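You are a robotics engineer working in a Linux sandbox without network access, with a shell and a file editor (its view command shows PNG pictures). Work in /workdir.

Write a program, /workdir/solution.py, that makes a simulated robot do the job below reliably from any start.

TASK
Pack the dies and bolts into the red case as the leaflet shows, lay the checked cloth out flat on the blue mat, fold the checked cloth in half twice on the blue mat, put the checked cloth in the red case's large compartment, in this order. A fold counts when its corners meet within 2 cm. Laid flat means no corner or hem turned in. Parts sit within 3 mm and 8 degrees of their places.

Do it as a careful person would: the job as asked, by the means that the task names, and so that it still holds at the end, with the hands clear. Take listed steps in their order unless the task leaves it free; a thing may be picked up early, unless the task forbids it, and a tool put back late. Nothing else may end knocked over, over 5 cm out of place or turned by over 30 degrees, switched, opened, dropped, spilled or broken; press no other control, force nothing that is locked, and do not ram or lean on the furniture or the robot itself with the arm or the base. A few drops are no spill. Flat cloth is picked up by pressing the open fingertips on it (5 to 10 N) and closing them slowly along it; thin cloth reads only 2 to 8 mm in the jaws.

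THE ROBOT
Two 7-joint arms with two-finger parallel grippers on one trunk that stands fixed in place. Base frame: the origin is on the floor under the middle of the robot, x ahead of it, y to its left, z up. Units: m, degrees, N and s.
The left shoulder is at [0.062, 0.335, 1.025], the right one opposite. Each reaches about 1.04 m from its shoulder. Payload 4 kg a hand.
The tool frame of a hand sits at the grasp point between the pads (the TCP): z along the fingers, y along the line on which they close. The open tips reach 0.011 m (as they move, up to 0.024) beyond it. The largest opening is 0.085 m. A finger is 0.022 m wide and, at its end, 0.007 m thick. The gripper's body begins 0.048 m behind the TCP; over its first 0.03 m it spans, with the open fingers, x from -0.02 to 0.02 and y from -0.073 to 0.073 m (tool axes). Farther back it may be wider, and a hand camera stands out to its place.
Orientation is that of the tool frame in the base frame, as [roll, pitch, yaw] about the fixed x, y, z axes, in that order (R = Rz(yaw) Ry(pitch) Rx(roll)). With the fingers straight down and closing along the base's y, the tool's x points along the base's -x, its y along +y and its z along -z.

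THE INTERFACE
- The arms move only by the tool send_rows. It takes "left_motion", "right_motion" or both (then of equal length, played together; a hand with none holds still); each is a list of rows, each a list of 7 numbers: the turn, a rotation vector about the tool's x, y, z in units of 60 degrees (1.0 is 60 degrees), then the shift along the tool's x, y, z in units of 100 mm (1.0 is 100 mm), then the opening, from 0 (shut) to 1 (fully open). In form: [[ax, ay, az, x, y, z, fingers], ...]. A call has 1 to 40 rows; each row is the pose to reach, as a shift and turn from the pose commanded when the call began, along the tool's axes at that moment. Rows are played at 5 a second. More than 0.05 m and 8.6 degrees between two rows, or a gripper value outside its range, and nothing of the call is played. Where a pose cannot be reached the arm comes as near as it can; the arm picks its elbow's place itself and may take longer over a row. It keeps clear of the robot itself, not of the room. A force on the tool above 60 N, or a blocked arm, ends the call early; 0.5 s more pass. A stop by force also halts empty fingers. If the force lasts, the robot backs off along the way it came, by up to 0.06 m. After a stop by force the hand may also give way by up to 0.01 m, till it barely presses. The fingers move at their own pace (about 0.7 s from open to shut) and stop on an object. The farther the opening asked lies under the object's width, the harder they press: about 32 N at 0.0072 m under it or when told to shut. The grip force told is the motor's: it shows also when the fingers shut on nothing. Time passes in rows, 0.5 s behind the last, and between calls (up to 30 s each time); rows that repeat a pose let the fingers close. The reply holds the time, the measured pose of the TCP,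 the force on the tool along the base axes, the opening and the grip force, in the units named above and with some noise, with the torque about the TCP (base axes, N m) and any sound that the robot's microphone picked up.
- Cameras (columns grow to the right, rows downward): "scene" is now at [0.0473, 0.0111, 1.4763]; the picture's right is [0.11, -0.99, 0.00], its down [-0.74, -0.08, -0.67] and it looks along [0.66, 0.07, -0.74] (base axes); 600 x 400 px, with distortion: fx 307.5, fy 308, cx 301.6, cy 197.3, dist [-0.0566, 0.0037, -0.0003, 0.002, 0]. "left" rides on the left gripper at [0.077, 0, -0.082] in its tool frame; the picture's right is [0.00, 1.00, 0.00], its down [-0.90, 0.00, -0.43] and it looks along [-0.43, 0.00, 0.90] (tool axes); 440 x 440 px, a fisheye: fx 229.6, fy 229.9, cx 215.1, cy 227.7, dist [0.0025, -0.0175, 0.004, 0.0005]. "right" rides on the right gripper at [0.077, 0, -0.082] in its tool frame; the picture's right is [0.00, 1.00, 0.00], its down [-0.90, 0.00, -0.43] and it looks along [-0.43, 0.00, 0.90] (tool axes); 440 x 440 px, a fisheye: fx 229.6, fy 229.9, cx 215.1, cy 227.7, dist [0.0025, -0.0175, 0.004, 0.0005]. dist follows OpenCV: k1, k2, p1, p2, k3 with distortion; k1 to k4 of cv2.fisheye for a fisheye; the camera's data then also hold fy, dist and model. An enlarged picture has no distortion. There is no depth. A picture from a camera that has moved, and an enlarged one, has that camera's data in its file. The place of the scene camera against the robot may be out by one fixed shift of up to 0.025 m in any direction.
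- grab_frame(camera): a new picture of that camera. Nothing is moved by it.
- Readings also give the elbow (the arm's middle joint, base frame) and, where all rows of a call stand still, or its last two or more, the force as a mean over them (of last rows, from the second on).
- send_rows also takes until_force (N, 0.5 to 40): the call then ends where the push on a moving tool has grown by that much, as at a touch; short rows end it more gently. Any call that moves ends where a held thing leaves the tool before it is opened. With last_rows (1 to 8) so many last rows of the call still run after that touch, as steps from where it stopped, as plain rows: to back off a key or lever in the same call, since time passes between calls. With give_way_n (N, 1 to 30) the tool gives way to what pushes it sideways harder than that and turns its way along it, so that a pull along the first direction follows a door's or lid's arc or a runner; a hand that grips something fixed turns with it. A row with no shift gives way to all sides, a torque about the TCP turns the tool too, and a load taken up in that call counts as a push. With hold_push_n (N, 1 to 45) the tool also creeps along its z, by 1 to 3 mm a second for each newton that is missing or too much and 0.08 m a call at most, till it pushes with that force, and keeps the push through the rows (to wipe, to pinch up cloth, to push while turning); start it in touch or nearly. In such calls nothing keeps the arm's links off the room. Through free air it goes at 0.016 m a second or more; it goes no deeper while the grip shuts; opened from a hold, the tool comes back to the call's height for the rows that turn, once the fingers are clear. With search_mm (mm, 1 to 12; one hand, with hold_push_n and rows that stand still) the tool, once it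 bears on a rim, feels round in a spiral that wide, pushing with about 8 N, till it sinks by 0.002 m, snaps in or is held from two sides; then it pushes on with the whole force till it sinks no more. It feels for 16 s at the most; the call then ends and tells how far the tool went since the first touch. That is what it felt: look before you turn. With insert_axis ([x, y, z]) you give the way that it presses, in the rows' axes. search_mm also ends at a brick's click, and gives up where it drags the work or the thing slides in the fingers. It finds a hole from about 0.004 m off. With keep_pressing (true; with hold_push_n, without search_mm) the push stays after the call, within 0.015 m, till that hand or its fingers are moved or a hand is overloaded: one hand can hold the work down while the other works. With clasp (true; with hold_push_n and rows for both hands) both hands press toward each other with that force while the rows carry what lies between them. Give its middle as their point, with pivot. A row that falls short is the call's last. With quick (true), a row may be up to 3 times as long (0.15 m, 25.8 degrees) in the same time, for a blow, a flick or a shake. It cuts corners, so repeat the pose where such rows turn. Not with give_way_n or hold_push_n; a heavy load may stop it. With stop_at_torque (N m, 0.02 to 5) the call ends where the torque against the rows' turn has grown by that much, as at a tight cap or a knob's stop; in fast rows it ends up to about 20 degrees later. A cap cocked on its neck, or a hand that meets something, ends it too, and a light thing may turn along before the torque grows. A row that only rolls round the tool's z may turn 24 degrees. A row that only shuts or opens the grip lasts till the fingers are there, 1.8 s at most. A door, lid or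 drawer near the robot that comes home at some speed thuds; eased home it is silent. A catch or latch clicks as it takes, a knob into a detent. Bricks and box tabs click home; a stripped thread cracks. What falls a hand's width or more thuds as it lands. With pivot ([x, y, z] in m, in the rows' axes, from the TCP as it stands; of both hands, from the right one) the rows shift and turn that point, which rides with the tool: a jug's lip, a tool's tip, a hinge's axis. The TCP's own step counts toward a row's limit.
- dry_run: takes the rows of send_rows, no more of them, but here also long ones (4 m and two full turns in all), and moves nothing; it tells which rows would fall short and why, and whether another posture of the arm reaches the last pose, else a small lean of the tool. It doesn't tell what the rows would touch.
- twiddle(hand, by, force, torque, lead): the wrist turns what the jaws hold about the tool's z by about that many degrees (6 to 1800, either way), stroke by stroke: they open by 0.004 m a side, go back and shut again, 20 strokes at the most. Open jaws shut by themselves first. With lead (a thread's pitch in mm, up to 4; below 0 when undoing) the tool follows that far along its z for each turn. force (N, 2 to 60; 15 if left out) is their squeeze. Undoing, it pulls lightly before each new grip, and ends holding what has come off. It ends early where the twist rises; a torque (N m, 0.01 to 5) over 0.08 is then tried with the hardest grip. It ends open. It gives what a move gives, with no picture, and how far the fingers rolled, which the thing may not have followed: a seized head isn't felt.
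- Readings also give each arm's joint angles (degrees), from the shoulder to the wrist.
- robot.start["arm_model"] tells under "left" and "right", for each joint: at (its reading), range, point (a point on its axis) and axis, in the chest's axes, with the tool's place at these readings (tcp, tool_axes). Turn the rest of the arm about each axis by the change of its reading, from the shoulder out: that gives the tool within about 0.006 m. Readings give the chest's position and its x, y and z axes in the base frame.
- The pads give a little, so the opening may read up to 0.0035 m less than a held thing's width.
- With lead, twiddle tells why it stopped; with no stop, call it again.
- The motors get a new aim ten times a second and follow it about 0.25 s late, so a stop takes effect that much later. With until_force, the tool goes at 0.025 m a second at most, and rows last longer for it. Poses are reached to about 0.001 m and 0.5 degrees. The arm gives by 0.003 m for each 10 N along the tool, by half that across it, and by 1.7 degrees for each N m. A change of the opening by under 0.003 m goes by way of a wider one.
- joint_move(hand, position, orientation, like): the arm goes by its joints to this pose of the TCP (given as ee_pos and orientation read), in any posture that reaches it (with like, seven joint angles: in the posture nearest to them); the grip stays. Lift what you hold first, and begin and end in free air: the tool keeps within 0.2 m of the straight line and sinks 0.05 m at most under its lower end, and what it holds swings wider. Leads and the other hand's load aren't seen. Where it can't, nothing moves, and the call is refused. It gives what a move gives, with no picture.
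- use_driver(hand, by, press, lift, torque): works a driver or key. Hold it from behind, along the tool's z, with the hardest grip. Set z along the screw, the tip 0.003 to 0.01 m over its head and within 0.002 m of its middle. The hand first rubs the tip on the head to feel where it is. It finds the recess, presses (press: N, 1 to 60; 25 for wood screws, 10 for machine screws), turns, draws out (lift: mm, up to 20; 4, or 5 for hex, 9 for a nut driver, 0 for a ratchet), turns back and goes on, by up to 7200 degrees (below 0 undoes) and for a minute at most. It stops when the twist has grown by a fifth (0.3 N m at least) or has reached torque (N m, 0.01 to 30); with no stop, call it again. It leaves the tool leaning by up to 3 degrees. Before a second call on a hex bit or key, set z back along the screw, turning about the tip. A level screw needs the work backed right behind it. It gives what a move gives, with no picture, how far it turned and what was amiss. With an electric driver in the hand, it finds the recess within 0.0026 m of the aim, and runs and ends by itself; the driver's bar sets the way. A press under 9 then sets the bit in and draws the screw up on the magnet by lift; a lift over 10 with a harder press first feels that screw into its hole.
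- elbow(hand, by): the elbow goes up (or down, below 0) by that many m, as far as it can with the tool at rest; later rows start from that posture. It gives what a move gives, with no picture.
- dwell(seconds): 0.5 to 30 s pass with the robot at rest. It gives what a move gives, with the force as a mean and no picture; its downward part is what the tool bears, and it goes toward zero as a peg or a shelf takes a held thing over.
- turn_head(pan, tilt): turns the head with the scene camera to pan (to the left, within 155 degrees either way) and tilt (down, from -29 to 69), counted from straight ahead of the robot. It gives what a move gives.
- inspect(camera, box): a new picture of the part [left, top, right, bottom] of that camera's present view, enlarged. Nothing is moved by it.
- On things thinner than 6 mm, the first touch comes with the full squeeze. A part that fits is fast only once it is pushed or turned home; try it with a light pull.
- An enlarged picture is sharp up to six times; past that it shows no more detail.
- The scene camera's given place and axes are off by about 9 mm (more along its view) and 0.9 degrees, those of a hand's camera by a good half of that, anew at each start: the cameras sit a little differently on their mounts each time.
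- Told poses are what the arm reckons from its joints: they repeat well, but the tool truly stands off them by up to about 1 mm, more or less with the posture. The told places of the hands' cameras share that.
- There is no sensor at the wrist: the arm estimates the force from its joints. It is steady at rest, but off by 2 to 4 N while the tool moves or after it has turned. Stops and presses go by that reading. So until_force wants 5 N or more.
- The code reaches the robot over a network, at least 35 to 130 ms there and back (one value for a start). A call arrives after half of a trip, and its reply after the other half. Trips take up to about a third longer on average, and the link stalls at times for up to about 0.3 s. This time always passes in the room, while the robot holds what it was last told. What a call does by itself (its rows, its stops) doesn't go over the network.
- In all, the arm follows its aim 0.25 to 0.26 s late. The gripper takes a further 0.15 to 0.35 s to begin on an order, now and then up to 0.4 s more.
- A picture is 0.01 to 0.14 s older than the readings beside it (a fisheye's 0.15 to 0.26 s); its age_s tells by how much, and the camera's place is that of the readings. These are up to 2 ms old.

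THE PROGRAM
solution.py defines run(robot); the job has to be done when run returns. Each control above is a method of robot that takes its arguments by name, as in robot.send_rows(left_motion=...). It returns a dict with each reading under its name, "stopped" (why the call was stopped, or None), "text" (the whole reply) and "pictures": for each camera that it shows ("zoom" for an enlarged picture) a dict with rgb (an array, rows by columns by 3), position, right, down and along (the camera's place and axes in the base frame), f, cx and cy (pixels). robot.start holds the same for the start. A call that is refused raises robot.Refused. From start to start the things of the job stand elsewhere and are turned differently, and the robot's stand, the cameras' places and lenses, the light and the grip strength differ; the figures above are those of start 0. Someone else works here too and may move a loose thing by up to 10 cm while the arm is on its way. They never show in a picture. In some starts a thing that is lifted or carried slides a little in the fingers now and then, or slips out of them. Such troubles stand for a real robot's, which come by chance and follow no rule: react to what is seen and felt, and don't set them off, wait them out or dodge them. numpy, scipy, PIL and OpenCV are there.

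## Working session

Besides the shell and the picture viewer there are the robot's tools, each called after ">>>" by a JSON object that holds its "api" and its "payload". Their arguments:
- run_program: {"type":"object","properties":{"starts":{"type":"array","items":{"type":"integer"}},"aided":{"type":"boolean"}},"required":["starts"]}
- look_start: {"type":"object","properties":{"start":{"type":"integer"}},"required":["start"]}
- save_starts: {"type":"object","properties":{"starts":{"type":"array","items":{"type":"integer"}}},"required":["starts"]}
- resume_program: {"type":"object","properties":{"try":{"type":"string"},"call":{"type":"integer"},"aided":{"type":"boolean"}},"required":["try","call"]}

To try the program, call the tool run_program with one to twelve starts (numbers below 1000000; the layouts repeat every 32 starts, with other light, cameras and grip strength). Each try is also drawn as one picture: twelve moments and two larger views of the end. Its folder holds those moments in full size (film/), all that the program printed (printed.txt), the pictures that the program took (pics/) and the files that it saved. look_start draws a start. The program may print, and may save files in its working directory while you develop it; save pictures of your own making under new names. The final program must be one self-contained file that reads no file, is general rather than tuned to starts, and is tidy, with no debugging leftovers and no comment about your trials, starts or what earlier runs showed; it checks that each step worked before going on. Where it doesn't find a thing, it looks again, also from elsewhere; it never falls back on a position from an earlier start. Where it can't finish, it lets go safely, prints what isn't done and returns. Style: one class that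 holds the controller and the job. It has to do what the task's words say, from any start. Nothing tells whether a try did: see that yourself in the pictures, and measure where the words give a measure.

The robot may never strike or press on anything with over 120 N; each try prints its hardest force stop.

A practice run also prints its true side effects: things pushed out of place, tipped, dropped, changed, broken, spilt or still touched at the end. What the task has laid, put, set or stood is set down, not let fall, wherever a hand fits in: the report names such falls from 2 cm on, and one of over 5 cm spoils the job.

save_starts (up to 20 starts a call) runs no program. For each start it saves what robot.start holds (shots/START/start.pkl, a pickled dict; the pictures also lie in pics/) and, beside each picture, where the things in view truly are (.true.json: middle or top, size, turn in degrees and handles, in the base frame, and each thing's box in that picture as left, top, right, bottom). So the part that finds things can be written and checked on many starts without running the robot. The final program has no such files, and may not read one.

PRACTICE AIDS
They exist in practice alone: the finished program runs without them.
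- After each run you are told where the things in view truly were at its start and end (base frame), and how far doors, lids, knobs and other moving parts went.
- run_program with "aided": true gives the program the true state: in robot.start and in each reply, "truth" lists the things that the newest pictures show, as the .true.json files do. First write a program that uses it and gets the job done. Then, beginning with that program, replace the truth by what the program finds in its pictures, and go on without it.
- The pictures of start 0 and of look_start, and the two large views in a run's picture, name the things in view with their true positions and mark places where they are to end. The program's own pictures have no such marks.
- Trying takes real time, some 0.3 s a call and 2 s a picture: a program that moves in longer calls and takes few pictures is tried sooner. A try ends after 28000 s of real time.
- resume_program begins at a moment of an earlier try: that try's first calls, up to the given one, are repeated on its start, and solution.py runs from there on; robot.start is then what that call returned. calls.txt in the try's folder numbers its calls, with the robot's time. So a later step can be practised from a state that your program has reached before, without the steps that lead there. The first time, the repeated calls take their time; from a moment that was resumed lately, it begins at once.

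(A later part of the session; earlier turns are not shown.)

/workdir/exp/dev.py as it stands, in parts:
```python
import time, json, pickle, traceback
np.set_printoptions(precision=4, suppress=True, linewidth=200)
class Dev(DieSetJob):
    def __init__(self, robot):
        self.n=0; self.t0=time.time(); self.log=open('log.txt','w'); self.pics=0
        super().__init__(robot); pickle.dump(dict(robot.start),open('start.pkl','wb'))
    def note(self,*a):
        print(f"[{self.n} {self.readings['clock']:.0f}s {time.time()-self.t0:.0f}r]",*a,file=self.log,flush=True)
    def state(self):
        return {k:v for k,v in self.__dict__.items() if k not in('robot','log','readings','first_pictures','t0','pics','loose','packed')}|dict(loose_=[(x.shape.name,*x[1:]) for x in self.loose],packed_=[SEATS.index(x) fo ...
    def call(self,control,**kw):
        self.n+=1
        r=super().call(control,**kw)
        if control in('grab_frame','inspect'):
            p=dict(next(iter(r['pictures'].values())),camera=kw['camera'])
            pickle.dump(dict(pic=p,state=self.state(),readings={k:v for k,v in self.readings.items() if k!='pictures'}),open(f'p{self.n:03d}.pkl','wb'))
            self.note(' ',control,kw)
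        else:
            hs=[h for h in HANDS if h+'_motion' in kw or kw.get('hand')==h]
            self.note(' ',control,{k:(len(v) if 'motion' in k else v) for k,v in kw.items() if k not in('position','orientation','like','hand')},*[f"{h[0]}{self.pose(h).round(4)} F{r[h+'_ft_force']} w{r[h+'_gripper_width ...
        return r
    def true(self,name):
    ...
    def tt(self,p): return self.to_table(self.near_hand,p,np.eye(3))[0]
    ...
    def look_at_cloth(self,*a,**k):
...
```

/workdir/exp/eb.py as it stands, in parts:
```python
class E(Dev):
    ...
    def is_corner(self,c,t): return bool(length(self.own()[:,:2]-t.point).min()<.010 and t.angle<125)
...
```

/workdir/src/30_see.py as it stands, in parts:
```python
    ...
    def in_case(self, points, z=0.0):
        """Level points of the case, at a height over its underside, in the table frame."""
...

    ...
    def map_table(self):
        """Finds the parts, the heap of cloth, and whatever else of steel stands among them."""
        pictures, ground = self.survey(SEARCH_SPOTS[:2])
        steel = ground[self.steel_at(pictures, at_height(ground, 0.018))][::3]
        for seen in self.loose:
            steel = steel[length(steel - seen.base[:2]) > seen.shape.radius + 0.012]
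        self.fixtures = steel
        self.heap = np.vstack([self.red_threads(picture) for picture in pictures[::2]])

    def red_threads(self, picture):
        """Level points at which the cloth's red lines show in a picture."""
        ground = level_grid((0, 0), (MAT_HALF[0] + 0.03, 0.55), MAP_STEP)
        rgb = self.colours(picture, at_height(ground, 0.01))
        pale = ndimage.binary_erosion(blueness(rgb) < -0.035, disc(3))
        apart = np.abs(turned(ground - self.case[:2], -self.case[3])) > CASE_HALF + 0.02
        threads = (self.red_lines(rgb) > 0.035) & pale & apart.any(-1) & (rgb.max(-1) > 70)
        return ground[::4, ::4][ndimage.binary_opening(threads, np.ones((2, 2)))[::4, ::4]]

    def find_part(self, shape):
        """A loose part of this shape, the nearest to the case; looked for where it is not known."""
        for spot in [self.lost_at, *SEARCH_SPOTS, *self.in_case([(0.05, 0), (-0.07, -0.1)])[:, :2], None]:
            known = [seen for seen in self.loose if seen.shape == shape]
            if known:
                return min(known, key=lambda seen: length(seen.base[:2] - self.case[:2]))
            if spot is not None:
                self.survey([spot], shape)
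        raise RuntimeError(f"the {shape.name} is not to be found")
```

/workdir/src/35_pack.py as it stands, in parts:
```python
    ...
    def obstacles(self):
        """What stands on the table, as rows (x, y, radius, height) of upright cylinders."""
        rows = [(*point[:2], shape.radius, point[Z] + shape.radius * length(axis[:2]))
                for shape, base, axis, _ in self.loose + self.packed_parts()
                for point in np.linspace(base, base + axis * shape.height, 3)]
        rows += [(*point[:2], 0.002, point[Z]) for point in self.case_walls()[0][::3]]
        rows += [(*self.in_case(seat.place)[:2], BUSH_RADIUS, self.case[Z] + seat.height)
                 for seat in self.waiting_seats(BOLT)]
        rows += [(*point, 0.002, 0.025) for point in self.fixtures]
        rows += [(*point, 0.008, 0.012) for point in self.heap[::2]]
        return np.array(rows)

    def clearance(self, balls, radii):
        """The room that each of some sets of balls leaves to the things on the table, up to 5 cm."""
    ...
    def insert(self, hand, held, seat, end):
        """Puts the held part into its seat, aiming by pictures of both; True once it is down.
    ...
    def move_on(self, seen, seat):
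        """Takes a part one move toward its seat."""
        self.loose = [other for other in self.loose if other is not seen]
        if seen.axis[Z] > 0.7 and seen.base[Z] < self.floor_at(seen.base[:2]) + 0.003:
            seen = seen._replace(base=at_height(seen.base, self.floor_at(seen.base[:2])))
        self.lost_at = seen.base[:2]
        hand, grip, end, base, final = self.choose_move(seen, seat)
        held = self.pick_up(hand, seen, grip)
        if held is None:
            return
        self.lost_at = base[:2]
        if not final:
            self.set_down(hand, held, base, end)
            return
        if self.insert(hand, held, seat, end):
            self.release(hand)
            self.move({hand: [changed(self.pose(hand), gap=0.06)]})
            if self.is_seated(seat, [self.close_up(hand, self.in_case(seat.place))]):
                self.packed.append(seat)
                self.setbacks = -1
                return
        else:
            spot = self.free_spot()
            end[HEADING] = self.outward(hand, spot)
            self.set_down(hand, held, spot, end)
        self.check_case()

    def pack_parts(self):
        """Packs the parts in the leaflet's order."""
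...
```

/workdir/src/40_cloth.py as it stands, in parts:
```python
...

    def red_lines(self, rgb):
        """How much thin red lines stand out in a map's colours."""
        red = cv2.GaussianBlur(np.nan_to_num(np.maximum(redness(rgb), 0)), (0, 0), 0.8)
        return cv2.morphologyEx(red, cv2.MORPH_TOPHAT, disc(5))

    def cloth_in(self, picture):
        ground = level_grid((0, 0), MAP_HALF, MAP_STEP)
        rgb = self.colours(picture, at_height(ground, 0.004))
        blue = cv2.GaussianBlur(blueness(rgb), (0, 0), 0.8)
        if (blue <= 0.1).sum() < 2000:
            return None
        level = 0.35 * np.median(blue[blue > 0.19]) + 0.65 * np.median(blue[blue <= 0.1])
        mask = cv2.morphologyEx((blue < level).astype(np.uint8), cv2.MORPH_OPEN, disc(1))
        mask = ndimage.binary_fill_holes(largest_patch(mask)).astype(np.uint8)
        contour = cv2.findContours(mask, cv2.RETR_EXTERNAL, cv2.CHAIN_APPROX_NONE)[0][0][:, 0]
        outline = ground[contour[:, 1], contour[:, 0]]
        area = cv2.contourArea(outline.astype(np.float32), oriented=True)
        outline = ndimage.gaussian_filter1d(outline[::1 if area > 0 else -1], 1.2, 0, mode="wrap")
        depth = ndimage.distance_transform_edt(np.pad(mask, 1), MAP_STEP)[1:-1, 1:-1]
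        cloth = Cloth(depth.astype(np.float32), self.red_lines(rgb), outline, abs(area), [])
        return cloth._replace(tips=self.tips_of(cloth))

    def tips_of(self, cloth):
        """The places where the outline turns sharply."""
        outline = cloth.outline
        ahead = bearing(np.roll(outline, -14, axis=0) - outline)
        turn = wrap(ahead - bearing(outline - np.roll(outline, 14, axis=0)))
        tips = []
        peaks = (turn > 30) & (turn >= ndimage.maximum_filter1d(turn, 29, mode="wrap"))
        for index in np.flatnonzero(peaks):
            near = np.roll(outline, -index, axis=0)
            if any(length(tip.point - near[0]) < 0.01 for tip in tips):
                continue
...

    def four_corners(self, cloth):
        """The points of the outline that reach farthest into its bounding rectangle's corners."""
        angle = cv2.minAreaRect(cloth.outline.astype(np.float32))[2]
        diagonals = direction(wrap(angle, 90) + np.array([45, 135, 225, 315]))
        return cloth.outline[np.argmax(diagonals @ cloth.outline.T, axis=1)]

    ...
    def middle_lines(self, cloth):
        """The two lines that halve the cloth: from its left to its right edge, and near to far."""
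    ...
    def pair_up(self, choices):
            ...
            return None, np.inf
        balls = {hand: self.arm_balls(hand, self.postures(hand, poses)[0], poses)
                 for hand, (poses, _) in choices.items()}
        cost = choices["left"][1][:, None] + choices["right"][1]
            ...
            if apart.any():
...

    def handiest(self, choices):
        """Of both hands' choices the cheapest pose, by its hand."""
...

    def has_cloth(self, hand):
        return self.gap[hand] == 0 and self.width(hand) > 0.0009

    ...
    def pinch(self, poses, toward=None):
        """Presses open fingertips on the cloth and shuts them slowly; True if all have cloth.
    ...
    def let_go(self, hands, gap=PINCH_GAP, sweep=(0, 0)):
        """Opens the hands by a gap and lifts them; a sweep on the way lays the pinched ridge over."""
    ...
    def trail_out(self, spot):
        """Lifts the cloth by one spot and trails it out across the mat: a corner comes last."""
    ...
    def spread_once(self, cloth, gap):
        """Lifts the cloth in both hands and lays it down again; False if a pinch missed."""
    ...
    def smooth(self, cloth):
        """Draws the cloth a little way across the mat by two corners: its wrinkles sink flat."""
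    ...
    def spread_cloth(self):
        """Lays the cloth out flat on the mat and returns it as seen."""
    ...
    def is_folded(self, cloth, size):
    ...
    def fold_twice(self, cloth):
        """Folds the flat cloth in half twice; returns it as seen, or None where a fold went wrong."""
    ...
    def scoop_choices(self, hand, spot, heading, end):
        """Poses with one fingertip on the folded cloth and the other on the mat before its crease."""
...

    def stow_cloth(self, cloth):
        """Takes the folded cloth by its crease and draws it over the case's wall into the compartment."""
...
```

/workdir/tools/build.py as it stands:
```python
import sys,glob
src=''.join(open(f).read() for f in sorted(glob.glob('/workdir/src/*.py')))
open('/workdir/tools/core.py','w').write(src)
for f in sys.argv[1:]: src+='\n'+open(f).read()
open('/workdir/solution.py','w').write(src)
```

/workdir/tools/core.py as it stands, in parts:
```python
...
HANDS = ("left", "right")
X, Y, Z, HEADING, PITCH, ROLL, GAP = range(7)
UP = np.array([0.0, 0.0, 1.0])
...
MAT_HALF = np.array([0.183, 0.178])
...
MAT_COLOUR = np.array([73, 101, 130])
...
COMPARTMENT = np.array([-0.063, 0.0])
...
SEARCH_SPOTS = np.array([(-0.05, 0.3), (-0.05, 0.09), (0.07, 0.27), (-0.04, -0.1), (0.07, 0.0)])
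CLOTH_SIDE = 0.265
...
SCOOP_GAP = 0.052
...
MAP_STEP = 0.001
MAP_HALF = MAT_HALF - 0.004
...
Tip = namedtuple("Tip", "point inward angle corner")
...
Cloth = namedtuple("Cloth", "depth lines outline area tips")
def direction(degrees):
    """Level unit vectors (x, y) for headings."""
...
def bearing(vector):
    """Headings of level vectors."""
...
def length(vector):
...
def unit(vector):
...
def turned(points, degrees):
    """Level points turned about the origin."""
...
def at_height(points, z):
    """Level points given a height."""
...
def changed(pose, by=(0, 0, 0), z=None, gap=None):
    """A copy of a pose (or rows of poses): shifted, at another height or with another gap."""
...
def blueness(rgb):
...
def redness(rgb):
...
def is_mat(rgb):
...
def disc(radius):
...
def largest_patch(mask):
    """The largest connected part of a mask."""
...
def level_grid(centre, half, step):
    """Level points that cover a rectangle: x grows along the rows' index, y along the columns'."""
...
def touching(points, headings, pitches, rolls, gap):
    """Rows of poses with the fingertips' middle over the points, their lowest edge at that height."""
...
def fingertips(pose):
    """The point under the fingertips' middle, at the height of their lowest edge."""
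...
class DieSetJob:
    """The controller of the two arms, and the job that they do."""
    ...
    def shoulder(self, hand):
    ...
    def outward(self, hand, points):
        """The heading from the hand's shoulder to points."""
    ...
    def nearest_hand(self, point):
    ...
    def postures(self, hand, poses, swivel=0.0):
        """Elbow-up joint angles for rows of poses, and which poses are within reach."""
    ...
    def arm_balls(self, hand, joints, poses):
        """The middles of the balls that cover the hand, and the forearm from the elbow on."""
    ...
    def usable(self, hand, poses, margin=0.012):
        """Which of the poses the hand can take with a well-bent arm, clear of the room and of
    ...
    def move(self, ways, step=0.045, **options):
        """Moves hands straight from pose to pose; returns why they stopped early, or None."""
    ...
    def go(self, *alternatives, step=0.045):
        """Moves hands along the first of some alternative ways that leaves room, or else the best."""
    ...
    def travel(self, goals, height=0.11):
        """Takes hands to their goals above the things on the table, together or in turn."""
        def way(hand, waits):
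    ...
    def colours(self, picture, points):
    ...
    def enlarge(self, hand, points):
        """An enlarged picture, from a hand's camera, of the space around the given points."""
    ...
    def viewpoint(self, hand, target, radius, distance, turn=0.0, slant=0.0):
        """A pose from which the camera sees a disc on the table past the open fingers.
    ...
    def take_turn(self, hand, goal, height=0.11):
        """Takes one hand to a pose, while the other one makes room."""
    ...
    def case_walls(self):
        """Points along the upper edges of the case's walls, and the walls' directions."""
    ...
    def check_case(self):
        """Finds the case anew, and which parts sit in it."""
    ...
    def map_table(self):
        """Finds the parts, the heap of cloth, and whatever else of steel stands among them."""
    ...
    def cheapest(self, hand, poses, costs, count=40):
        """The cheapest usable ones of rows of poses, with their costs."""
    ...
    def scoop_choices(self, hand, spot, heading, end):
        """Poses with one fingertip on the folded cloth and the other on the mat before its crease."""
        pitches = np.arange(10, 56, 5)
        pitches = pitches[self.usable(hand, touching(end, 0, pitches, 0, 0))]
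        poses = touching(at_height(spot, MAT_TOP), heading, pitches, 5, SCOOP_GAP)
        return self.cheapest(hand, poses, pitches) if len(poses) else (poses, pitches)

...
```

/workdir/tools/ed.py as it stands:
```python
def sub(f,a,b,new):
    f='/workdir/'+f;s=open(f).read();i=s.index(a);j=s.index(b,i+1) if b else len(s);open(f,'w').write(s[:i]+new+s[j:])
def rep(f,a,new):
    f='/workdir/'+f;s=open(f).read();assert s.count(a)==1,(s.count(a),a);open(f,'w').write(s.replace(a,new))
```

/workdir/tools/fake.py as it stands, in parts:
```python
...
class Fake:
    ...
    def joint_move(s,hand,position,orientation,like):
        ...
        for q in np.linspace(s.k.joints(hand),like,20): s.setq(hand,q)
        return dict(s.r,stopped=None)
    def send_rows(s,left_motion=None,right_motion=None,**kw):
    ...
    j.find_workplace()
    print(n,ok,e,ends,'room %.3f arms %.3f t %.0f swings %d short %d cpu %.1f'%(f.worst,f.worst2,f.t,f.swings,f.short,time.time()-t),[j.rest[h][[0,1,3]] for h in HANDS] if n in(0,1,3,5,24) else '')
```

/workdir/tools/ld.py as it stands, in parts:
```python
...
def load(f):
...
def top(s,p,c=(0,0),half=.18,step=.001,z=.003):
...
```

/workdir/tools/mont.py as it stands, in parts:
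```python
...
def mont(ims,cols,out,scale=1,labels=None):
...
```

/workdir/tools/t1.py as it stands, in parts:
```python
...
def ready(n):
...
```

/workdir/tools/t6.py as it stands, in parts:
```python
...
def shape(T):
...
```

View /workdir/view/a.png

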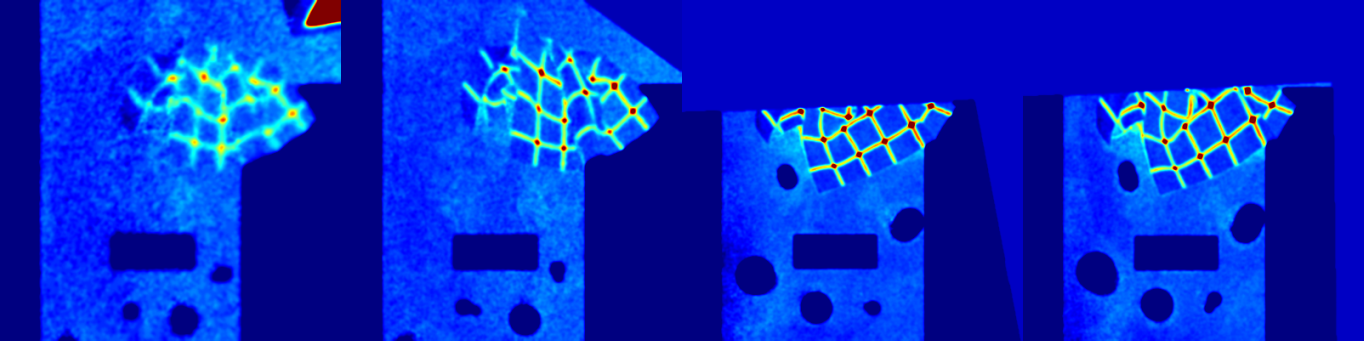

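```bash
cd /workdir && cat > /tmp/e.py <<'EOF'
import sys; sys.path.insert(0,'tools')
from ed import *
S='src/30_see.py'
sub(S,'    def red_threads(','    def find_part(','')
rep(S,'''        self.heap = np.vstack([self.red_threads(picture) for picture in pictures[::2]])
''','''        self.heap = np.vstack([self.heap_in(picture) for picture in pictures[::2]])
''')
rep('src/35_pack.py','for point in self.heap[::2]]','for point in self.heap]')
rep('src/35_pack.py','(*point, 0.008, 0.012)','(*point, 0.012, 0.012)')
C='src/40_cloth.py'
sub(C,'    def red_lines(','    def cloth_in(','''    def red_lines(self, rgb):
        """How much thin red lines stand out from the pale parts of a map's colours."""
        red = np.nan_to_num(redness(rgb))
        pale = np.median(np.append(red[blueness(rgb) < -0.035], 0))
        red = np.maximum(cv2.GaussianBlur(np.maximum(red, pale - 0.015), (0, 0), 1.0), pale)
        return cv2.morphologyEx(red.astype(np.float32), cv2.MORPH_TOPHAT, disc(6))

    def heap_in(self, picture):
        """Level points, 1 cm apart, that the cloth covers in a picture.  Only its red lines tell it
        from the table."""
        ground = level_grid((0.02, 0), (MAT_HALF[0] + 0.05, 0.55), MAP_STEP)
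        rgb = self.colours(picture, at_height(ground, 0.01))
        other_red = ndimage.maximum_filter(ndimage.minimum_filter(redness(rgb) > 0.15, 6), 40)
        threads = (self.red_lines(rgb) > 0.012) & (rgb.max(-1) > 60) & ~other_red
        labels = ndimage.label(threads)[0]
        threads &= (np.bincount(labels.ravel()) > 80)[labels]
        patch = largest_patch(cv2.morphologyEx(threads.astype(np.uint8), cv2.MORPH_CLOSE, disc(24)))
        return ground[::10, ::10][patch[::10, ::10]]

    def find_heap(self):
        """A spot near the middle of the cloth, wherever on the table it lies."""
        known = [self.heap.mean(0)] if len(self.heap) else []
        for spot in (*known, *SEARCH_SPOTS, self.in_case(COMPARTMENT)[:2]):
            hand = self.nearest_hand(spot)
            self.take_turn(hand, self.viewpoint(hand, spot, 0.17, 0.32, 0, 10))
            self.heap = self.heap_in(self.enlarge(hand, at_height(level_grid(spot, 0.17, 0.01), 0.01)))
            if len(self.heap) > 30:
                inner = np.argsort(length(self.heap - self.heap.mean(0)))[:len(self.heap) // 6]
                return self.heap[inner[np.argmin(self.heap[inner, X])]]
        raise RuntimeError("the cloth is not to be found")

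''')
rep(C,'blue[blue > 0.19]','blue[blue > 0.15]')
EOF
python3 /tmp/e.py && python3 tools/build.py && cd tools && cat > t12.py <<'EOF'
from ld import *
DieSetJob.is_corner=lambda *a:False
for r,idx in (('029_start3',(31,33,35)),('029_start0',(33,35,37))):
  for i in idx:
    s,p=load(f'/workdir/runs/{r}/p{i:03d}.pkl'); h=s.heap_in(p); print(len(h),h.mean(0) if len(h) else '')
D=[]
for d in sorted(glob.glob('/workdir/runs/01[5-7]*')+glob.glob('/workdir/runs/0[3-9]*')):
    for l in open(d+'/log.txt'):
        if '] CLOTH' in l:
            n=int(l.split()[0][1:]); s,p=load(f'{d}/p{n:03d}.pkl')
            if np.isscalar(s.white_balance[s.cam]):
                mat=s.colours(p,at_height(level_grid((0,0),.17,.005),0)); s.white_balance[s.cam]=MAT_COLOUR/np.median(mat[is_mat(mat)],axis=0)
            c=s.cloth_in(p); t=s.true('checked cloth')
            if c is None or not t: continue
            own=np.array([s.tt(q) for q in t[0]['own_corners']])
            for tip in c.tips:
                D.append(dict(run=d[-11:],n=n,tip=tuple(tip),d=length(own[:,:2]-tip.point).min(),im=top(s,p,tip.point+direction(tip.inward)*.015,.035,.0005,.004),c=tuple(c._replace(tips=[]))))
pickle.dump(D,open('/tmp/tips.pkl','wb')); print(len(D),sum(x['d']<.01 for x in D))
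EOF
python3 t12.py; cat > t13.py <<'EOF'
from ld import *
D=pickle.load(open('/tmp/tips.pkl','rb'))
G=level_grid((0,0),MAP_HALF,MAP_STEP)
for x in D:
    c=Cloth(*x['c']); t=Tip(*x['tip']); lv=np.percentile(c.lines[c.depth>.002],92)
    L=G[(c.lines>.55*lv)&(c.depth>.0015)]
    x['f']=np.sort(length(L-t.point))[5]; x['a']=t.angle
for lo,hi in ((0,60),(60,80),(80,100),(100,115),(115,130),(130,360)):
    for name,sel in (('true',lambda x:x['d']<.01),('near',lambda x:.01<=x['d']<.025),('false',lambda x:x['d']>=.025)):
        print(lo,hi,name,np.histogram([x['f']*1000 for x in D if lo<=x['a']<hi and sel(x)],[0,8,12,15,17,19,21,23,26,30,40,99])[0])
A=sorted([x for x in D if x['d']<.01],key=lambda x:x['f'])[:20]; B=sorted([x for x in D if x['d']>.025],key=lambda x:-x['f'])[:20]
mont([x['im'] for x in A+B],10,'/workdir/view/a.png',1,['%d %d'%(x['f']*1000,x['a']) for x in A+B])
EOF
python3 t13.py
```

```text
0 
170 [0.1589 0.2109]
37 [0.1697 0.2354]
110 [0.1203 0.2634]
155 [0.131  0.2632]
123 [0.1315 0.2375]
400 182
0 60 true [0 0 0 0 1 2 1 3 1 1 0]
0 60 near [0 0 1 0 0 0 0 0 1 0 0]
0 60 false [0 0 1 0 0 0 0 0 0 2 0]
60 80 true [0 0 1 1 0 3 1 5 4 0 0]
60 80 near [0 0 0 0 0 1 0 1 1 0 0]
60 80 false [2 0 0 1 1 1 0 0 0 3 0]
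80 100 true [ 0  2  4  2  6  7 21 42 20  1  0]
80 100 near [15  0  0  1  2  0  0  2  8  0  0]
80 100 false [5 2 1 0 3 5 0 8 6 1 0]
100 115 true [ 2  0  0  4  5  7 11  5  1  0  0]
100 115 near [4 4 0 0 0 0 1 1 0 0 0]
100 115 false [7 2 3 1 3 4 1 4 0 0 0]
115 130 true [0 1 0 3 1 0 1 5 0 0 0]
115 130 near [1 2 3 3 0 1 0 0 0 0 0]
115 130 false [ 7 10  3  1  1  0  0  0  0  0  0]
130 360 true [0 0 0 1 3 0 1 2 0 0 0]
130 360 near [13  2  1  0  0  2  1  0  0  0  0]
130 360 false [21 13 10  8  3  1  1  0  0  0  0]
```

View /workdir/view/a.png

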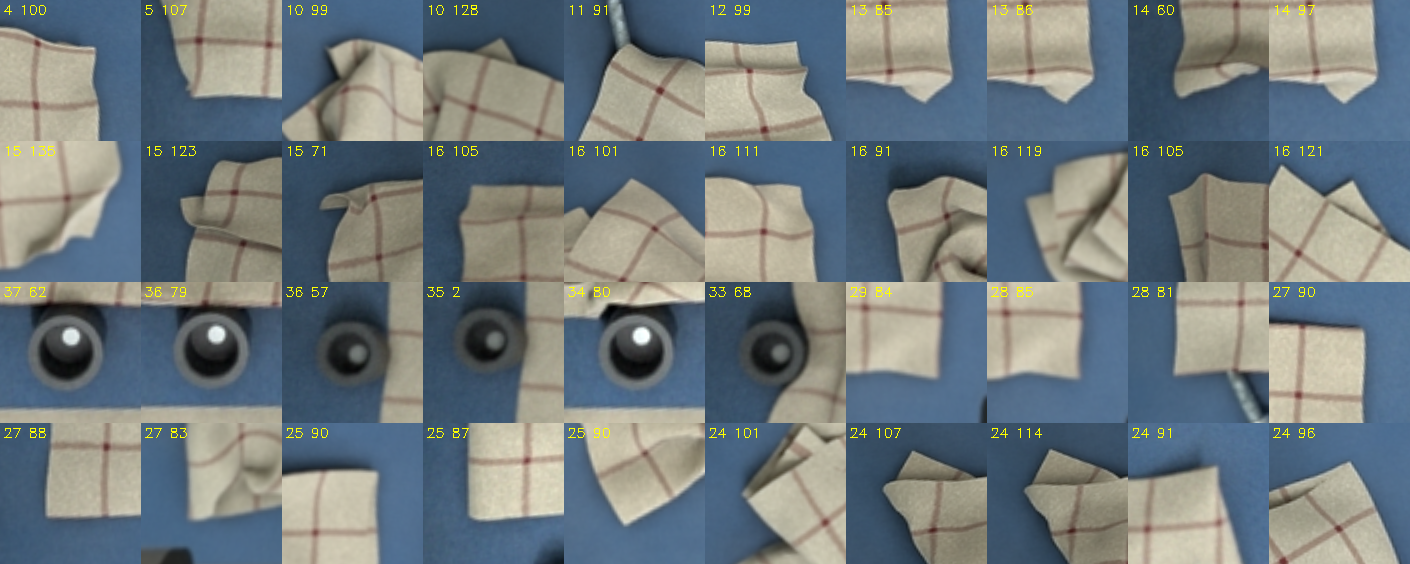

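```bash
cd /workdir && cat > /tmp/e.py <<'EOF'
import sys; sys.path.insert(0,'tools')
from ed import *
C='src/40_cloth.py'
rep(C,'> 0.012) & (rgb','> 0.01) & (rgb')
rep(C,'''    def four_corners(''','''    def is_corner(self, cloth, tip):
        """Tells the cloth's own corners from the ends of folds: no red line runs close by them."""
        strong = np.percentile(cloth.lines[cloth.depth > 0], 92)
        lines = level_grid((0, 0), MAP_HALF, MAP_STEP)[(cloth.lines > 0.55 * strong) & (cloth.depth > 0.0015)]
        return bool(tip.angle < 125 and (length(lines - tip.point) < 0.0155).sum() < 6)

    def four_corners(''')
sub(C,'    def find_heap(','    def cloth_in(','''    def find_heap(self):
        """A spot near the middle of the cloth with room for a pinch, wherever on the table it lies."""
        known, self.heap = self.heap, self.heap[:0]
        for spot in (known.mean(0) if len(known) else self.lost_at, *SEARCH_SPOTS, self.in_case(COMPARTMENT)[:2]):
            hand = self.nearest_hand(spot)
            self.take_turn(hand, self.viewpoint(hand, spot, 0.17, 0.32, 0, 10))
            heap = self.heap_in(self.enlarge(hand, at_height(level_grid(spot, 0.17, 0.01), 0.01)))
            if len(heap) > 30:
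                room = self.clearance(at_height(heap, 0)[:, None], [0])
                return heap[np.argmin(length(heap - heap.mean(0)) + 0.7 * heap[:, X].clip(0.13) - 5 * room)]
        raise RuntimeError("the cloth is not to be found")

''')
rep(C,'''        balls = {hand: self.arm_balls(hand, self.postures(hand, poses)[0], poses)
''','''        if len(choices) == 1:
            (hand, (poses, costs)), = choices.items()
            return {hand: poses[0]}, costs[0]
        balls = {hand: self.arm_balls(hand, self.postures(hand, poses)[0], poses)
''')
sub(C,'    def stow_cloth(',None,'''    def is_stowed(self):
        """Whether the cloth lies folded in the compartment, with the walls bare all round."""
        middle, hand = self.in_case(COMPARTMENT)[:2], self.packer
        self.take_turn(hand, self.viewpoint(hand, middle, 0.13, 0.3, -self.outward(hand, middle)))
        picture = self.enlarge(hand, at_height(level_grid(middle, 0.13, 0.01), 0.01))
        floor = self.in_case(level_grid(COMPARTMENT, 0.087, 0.002), 0.008)
        covered = (redness(self.colours(picture, floor)) < 0.15).sum() * 0.002 ** 2
        walls = self.case_walls()[0][:, None] + at_height(level_grid((0, 0), 0.003, 0.001).reshape(-1, 2), 0)
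        hidden = (redness(self.colours(picture, walls)) < 0.15).all(1).sum() * 0.002
        self.note("STOWED", covered / CLOTH_SIDE ** 2, hidden)
        return 0.2 < covered / CLOTH_SIDE ** 2 < 0.32 and hidden < 0.01

    def stow_cloth(self, cloth):
        """Takes the folded cloth by its crease and draws it over the case's wall into the
        compartment; True if it then lies there as it should."""
        aheads, heights = (0.165, 0.115, 0.025, -0.025, -0.04), (0.025, 0.05, 0.05, 0.035, 0.014)
        for _ in range(4):
            trailing, crease = self.middle_lines(cloth)[0]
            spot = crease + (SCOOP_GAP / 2 - 0.008) * unit(trailing - crease)
            points = self.in_case(COMPARTMENT + np.outer(aheads, (0, 1)), heights)
            poses = self.handiest({
                hand: self.scoop_choices(hand, spot, bearing(crease - trailing) + 90, points[-1])
                for hand in HANDS})
            (hand, pose), = poses.items()
            if self.pinch(poses, trailing):
                self.lost_at = points[2, :2]
                self.go({hand: touching(points, self.case[3], pose[PITCH], np.zeros(5), 0)}, step=0.025)
                self.let_go([hand], 0.014, 0.018 * direction(self.case[3] - 90))
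                return self.is_stowed()
            self.let_go([hand])
            cloth = self.look_at_cloth()
            if not self.is_folded(cloth, (0.5, 0.5)):
                break
        return False

    def put_cloth_away(self):
        """Spreads, folds and stows the cloth; where a step goes wrong, it is spread out again."""
        for _ in range(5):
            cloth = self.fold_twice(self.spread_cloth())
            if cloth:
                self.check_case()
                if self.stow_cloth(cloth):
                    return
        raise RuntimeError("the cloth does not stay folded")
''')
open('src/90_run.py','w').write('''
    # ------------------------------------------------------------------ the job

    def retreat(self):
        """Sets down whatever the hands hold, and takes them out of the way."""
        with contextlib.suppress(RuntimeError, self.robot.Refused):
            holding = {hand: self.pose(hand) for hand in HANDS if self.has_hold(hand)}
            if holding:
                self.move({hand: [changed(pose, UP * (0.008 - fingertips(pose)[Z]))]
                           for hand, pose in holding.items()}, until_force=8)
                self.let_go(holding, 0.012)
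            for hand, pose in self.rest.items():
                self.travel({hand: pose})

    def attempt(self, step):
        """Does a step, starting over after troubles; returns the last one if it never gets through."""
        for _ in range(4):
            try:
                return step()
            except (RuntimeError, self.robot.Refused) as error:
                trouble = error
                self.note("TROUBLE", error)
            self.retreat()
        return trouble

    def work(self):
        steps = {"finding the mat": self.find_workplace,
                 "packing the dies and bolts": self.pack_parts,
                 "spreading, folding and stowing the cloth": self.put_cloth_away}
        for index, step in enumerate(steps.values()):
            if trouble := self.attempt(step):
                print(f"Stopped because {trouble}.  Not done: {'; '.join(list(steps)[index:])}.")
                return
        self.retreat()
        print("The parts are packed, and the cloth lies folded in the case.")


def run(robot):
    DieSetJob(robot).work()
''')
s=open(C).read().replace('has_cloth','has_hold'); open(C,'w').write(s)
rep('src/35_pack.py','''        self.check_case()
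        self.map_table()
''','''        self.setbacks, self.loose = min(self.setbacks, 1), []
        self.check_case()
        self.map_table()
''')
rep('exp/dev.py','''        self.n+=1
''','''        self.n+=1
        if self.readings['clock']>self.CAP or time.time()-self.t0>self.REAL or os.path.exists('/workdir/STOP'): raise TimeoutError('cap')
''')
rep('exp/dev.py','''class Dev(DieSetJob):
''','''class Dev(DieSetJob):
    CAP=1000; REAL=3000
''')
rep('exp/dev.py','import time,','import os, time,')
EOF
python3 /tmp/e.py && python3 tools/build.py && cd tools && cat > t2.py <<'EOF'
from t1 import *
import sys
def synth(j,c,size,ang=0):
    g=level_grid((0,0),MAP_HALF,MAP_STEP); m=(np.abs(turned(g-c,-ang))<np.divide(size,2)).all(-1)
    rgb=np.where(m[...,None],np.float32([180,175,155]),np.float32(MAT_COLOUR)); col=j.colours; j.colours=lambda *a:rgb
    r=j.cloth_in(None); j.colours=col; return r
for n in map(int,sys.argv[1:]):
    f,j=ready(n);t=time.time(); j.case=np.array([-.005,-.305,0,0]); j.packer=j.nearest_hand(j.in_case((.09,0)))
    def rep(w):
        print(n,w,'room %.3f arms %.3f t %.0f swings %d short %d cpu %.1f'%(f.worst,f.worst2,f.t,f.swings,f.short,time.time()-t),flush=True); f.worst=f.worst2=1
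    S=CLOTH_SIDE; Q=[]
    def look():
        h=j.near_hand; j.take_turn(h,j.viewpoint(h,np.zeros(2),.17,.36,-j.outward(h,np.zeros(2)))); return Q.pop(0)
    j.look_at_cloth=look; j.is_stowed=lambda:True
    rep('start'); j.trail_out(np.array([.14,.28])); rep('trail')
    Q.append(synth(j,(0,0),(.2,.2),30)); j.spread_once(look(),.03); rep('spread')
    Q.append(synth(j,(0,.02),(S,S),5)); j.smooth(look()); rep('smooth')
    Q+=[synth(j,(0,.02),(S,S),5),synth(j,(-.068,0),(S/2,S),1),synth(j,(-.068,0),(S/2,S/2),1)]; c=j.fold_twice(look()); rep('fold')
    j.stow_cloth(c); rep('stow'); j.retreat(); rep('end')
EOF
sed -i 's/stopped=None)/stopped=None,text="")/' fake.py; (python3 t2.py 0 1 > /tmp/a.txt 2>&1 &  python3 t2.py 3 24 > /tmp/b.txt 2>&1; wait); cat /tmp/a.txt /tmp/b.txt | sed 's/array//g' | cut -c1-170
```

```text
0 start room 0.049 arms 0.181 t 46 swings 2 short 0 cpu 0.0
0 trail room 0.052 arms 0.335 t 61 swings 2 short 0 cpu 0.5
PAIR 0.9291105213111757 144.28198286663326 90 [([-0.1024,  0.024 ]), ([-0.03  , -0.1004])] [([ 30.0166, -12.    ]), ([30.0166, 12.    ])]
SPAN 0.264999999999995 [0.002, 0.002]
0 spread room 0.053 arms 0.011 t 86 swings 2 short 0 cpu 2.6
0 smooth room 0.052 arms 0.017 t 97 swings 2 short 0 cpu 3.2
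FOLD 35.02727424352433 -5.172320845482773 [([-0.0106,  0.137 ]), ([ 0.0106, -0.097 ])] [([275.1723,  12.    ]), ([95.1723, 12.    ])]
FOLD 71.68159177549825 -1.1800766330449903 [([-0.0157,  0.0011]), ([-0.1203, -0.0011])] [([361.1801,  12.    ]), ([ 1.1801, 42.    ])]
0 fold room 0.044 arms 0.011 t 164 swings 6 short 0 cpu 9.2
0 stow room 0.051 arms 0.245 t 177 swings 6 short 0 cpu 9.7
0 end room 0.078 arms 0.547 t 182 swings 6 short 0 cpu 9.8
1 start room 0.076 arms 0.126 t 44 swings 3 short 0 cpu 0.0
1 trail room 0.052 arms 0.431 t 60 swings 3 short 0 cpu 0.4
PAIR 0.9291105213111757 199.20693181237766 0 [([0.024 , 0.1024]), ([-0.1064,  0.028 ])] [([-59.9834, -12.    ]), ([-14.9834,  36.    ])]
SPAN 0.26499418115165985 [0.002, 0.002]
1 spread room 0.044 arms 0.043 t 85 swings 3 short 9 cpu 2.4
1 smooth room 0.053 arms 0.076 t 98 swings 3 short 9 cpu 3.0
FOLD 96.79193487977287 84.82767915451723 [([0.117 , 0.0306]), ([-0.117 ,  0.0094])] [([365.1723,  12.    ]), ([ 5.1723, 24.    ])]
FOLD 60.48509938192224 -1.1800766330449903 [([-0.0157,  0.0011]), ([-0.1203, -0.0011])] [([361.1801, -12.    ]), ([ 1.1801, 30.    ])]
1 fold room 0.041 arms 0.028 t 161 swings 3 short 9 cpu 7.3
1 stow room 0.051 arms 0.284 t 174 swings 3 short 9 cpu 7.5
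1 end room 0.078 arms 0.293 t 180 swings 3 short 9 cpu 7.6
3 start room 0.078 arms 0.196 t 42 swings 2 short 0 cpu 0.0
3 trail room 0.052 arms 0.313 t 60 swings 2 short 0 cpu 0.7
PAIR 0.9291105213111757 150.78307483690872 180 [([-0.1024,  0.024 ]), ([-0.03  , -0.1004])] [([30.0166, 30.    ]), ([ 30.0166, -12.    ])]
SPAN 0.24952150633855458 [0.002, 0.002]
3 spread room 0.037 arms 0.005 t 90 swings 2 short 18 cpu 3.8
3 smooth room 0.051 arms 0.096 t 104 swings 2 short 18 cpu 4.5
FOLD 98.7015137247175 -95.17232084548277 [([-0.117 ,  0.0094]), ([0.117 , 0.0306])] [([ 5.1723, 18.    ]), ([ 5.1723, 12.    ])]
FOLD 48.82266939086637 -1.1800766330450188 [([-0.1203, -0.0011]), ([-0.0157,  0.0011])] [([ 1.1801, 30.    ]), ([  1.1801, -12.    ])]
3 fold room 0.041 arms 0.011 t 165 swings 2 short 18 cpu 10.3
Traceback (most recent call last):
  File "/workdir/tools/t2.py", line 19, in <module>
    j.stow_cloth(c); rep('stow'); j.retreat(); rep('end')
    ~~~~~~~~~~~~^^^
  File "/workdir/tools/core.py", line 1794, in stow_cloth
    poses = self.handiest({
  File "/workdir/tools/core.py", line 1462, in handiest
    raise RuntimeError("the cloth is out of reach")
RuntimeError: the cloth is out of reach
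```

```bash
cd /workdir/tools && cat > /tmp/q.py <<'EOF'
import sys; sys.path.insert(0,'/workdir/tools')
from t1 import *
for n in (0,1,3,5,24):
    f,j=ready(n); P=np.arange(-40,61,10.)
    for h in HANDS:
        print(n,h,j.shoulder(h)[:2].round(2),*[[int(p) for p in P[j.usable(h,touching(np.array(q),0,P,0,0))]] for q in ((-.068,-.05,0.002),(-.068,-.345,.014))])
EOF
python3 /tmp/q.py
```

```text
0 left [-0.64  0.28] [-10, 0, 10, 20, 30, 40] [40, 50, 60]
0 right [-0.64 -0.4 ] [0, 10, 20, 30, 40, 50] [-20, -10, 0, 10, 20]
1 left [-0.42  0.19] [-40, -30, -20, -10, 0, 10, 20] [-20, -10, 0, 10, 20, 30, 40, 50, 60]
1 right [-0.89 -0.29] [30, 40, 50, 60] [20, 30]
3 left [-0.89  0.22] [30, 40, 50, 60] []
3 right [-0.42 -0.26] [-40, -30, -20, -10, 0, 10, 20] [-40, -30, -20, -10, 0]
5 left [-0.89  0.27] [40, 50, 60] []
5 right [-0.42 -0.21] [-40, -30, -20, -10, 0] [-40, -30, -20, -10, 0, 20]
24 left [-0.64  0.18] [-10, 0, 10, 20, 30, 40] [20, 30, 40, 50, 60]
24 right [-0.63 -0.49] [10, 20, 30, 40, 50, 60] [-20, -10, 0, 10, 20]
```

```bash
cd /workdir && cat > /tmp/e.py <<'EOF'
import sys; sys.path.insert(0,'tools')
from ed import *
C='src/40_cloth.py'
rep(C,'pitches = np.arange(10, 56, 5)','pitches = np.array([10, -10, -15, -20, *range(15, 56, 5)])')
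rep(C,'self.cheapest(hand, poses, pitches) if','self.cheapest(hand, poses, np.abs(pitches - 1)) if')
EOF
python3 /tmp/e.py; cat > exp/w1.py <<'EOF'
class E(Dev):
    def move_on(self,seen,seat):
        super().move_on(seen,seat)
        self.note('TRUE',[(self.tt(t['centre']).round(3).tolist(),t['tilt']) for t in self.true(seat.shape.name) if 'centre' in t])
    def pack_parts(self):
        self.CAP=560; super().pack_parts(); self.CAP=1100
    def flaw(self,c,size):
        f=super().flaw(c,size); self.note('flaw',round(f,4)); return f
    def is_stowed(self):
        r=super().is_stowed(); self.note('CLOTH',0,self.own().round(3).tolist(),(0,)); return r
def run(robot):
    s=E(robot)
    try: s.work()
    except Exception: s.note(traceback.format_exc()); print('EXC')
EOF
python3 tools/build.py exp/dev.py exp/w1.py; cd tools; (python3 t2.py 3 24 2>&1 | grep -E "stow|Err" ) ; sed -i 's/j.chance=.*//' t9.py; python3 t9.py 3 1 2>&1 | tail -3; python3 -m pyflakes core.py 2>&1 | head
```

```text
3 stow room 0.051 arms 0.325 t 178 swings 2 short 18 cpu 7.4
24 stow room 0.051 arms 0.249 t 171 swings 3 short 0 cpu 8.1
3 r24,31>-43(21,4) | r30,141>-34(39,4) | r24,14>19(50,5) | r24,38>-28(50,5) | r24,12>-34(50,6) | r24,42>-42(16,7) | r24,36>22(22,8) | r24,59>-31(28,12) | 3
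1 l30,89>-53(30,4) | l24,-101>-27(50,5) | l30,51>-30(48,4) | l24,-50>-42(50,6) | l30,127>-60(50,6) | l24,94>-48(30,6) | l24,-40>-45(50,10) | l24,-67>-41(50,12) | 3
python3.13: No module named pyflakes
```

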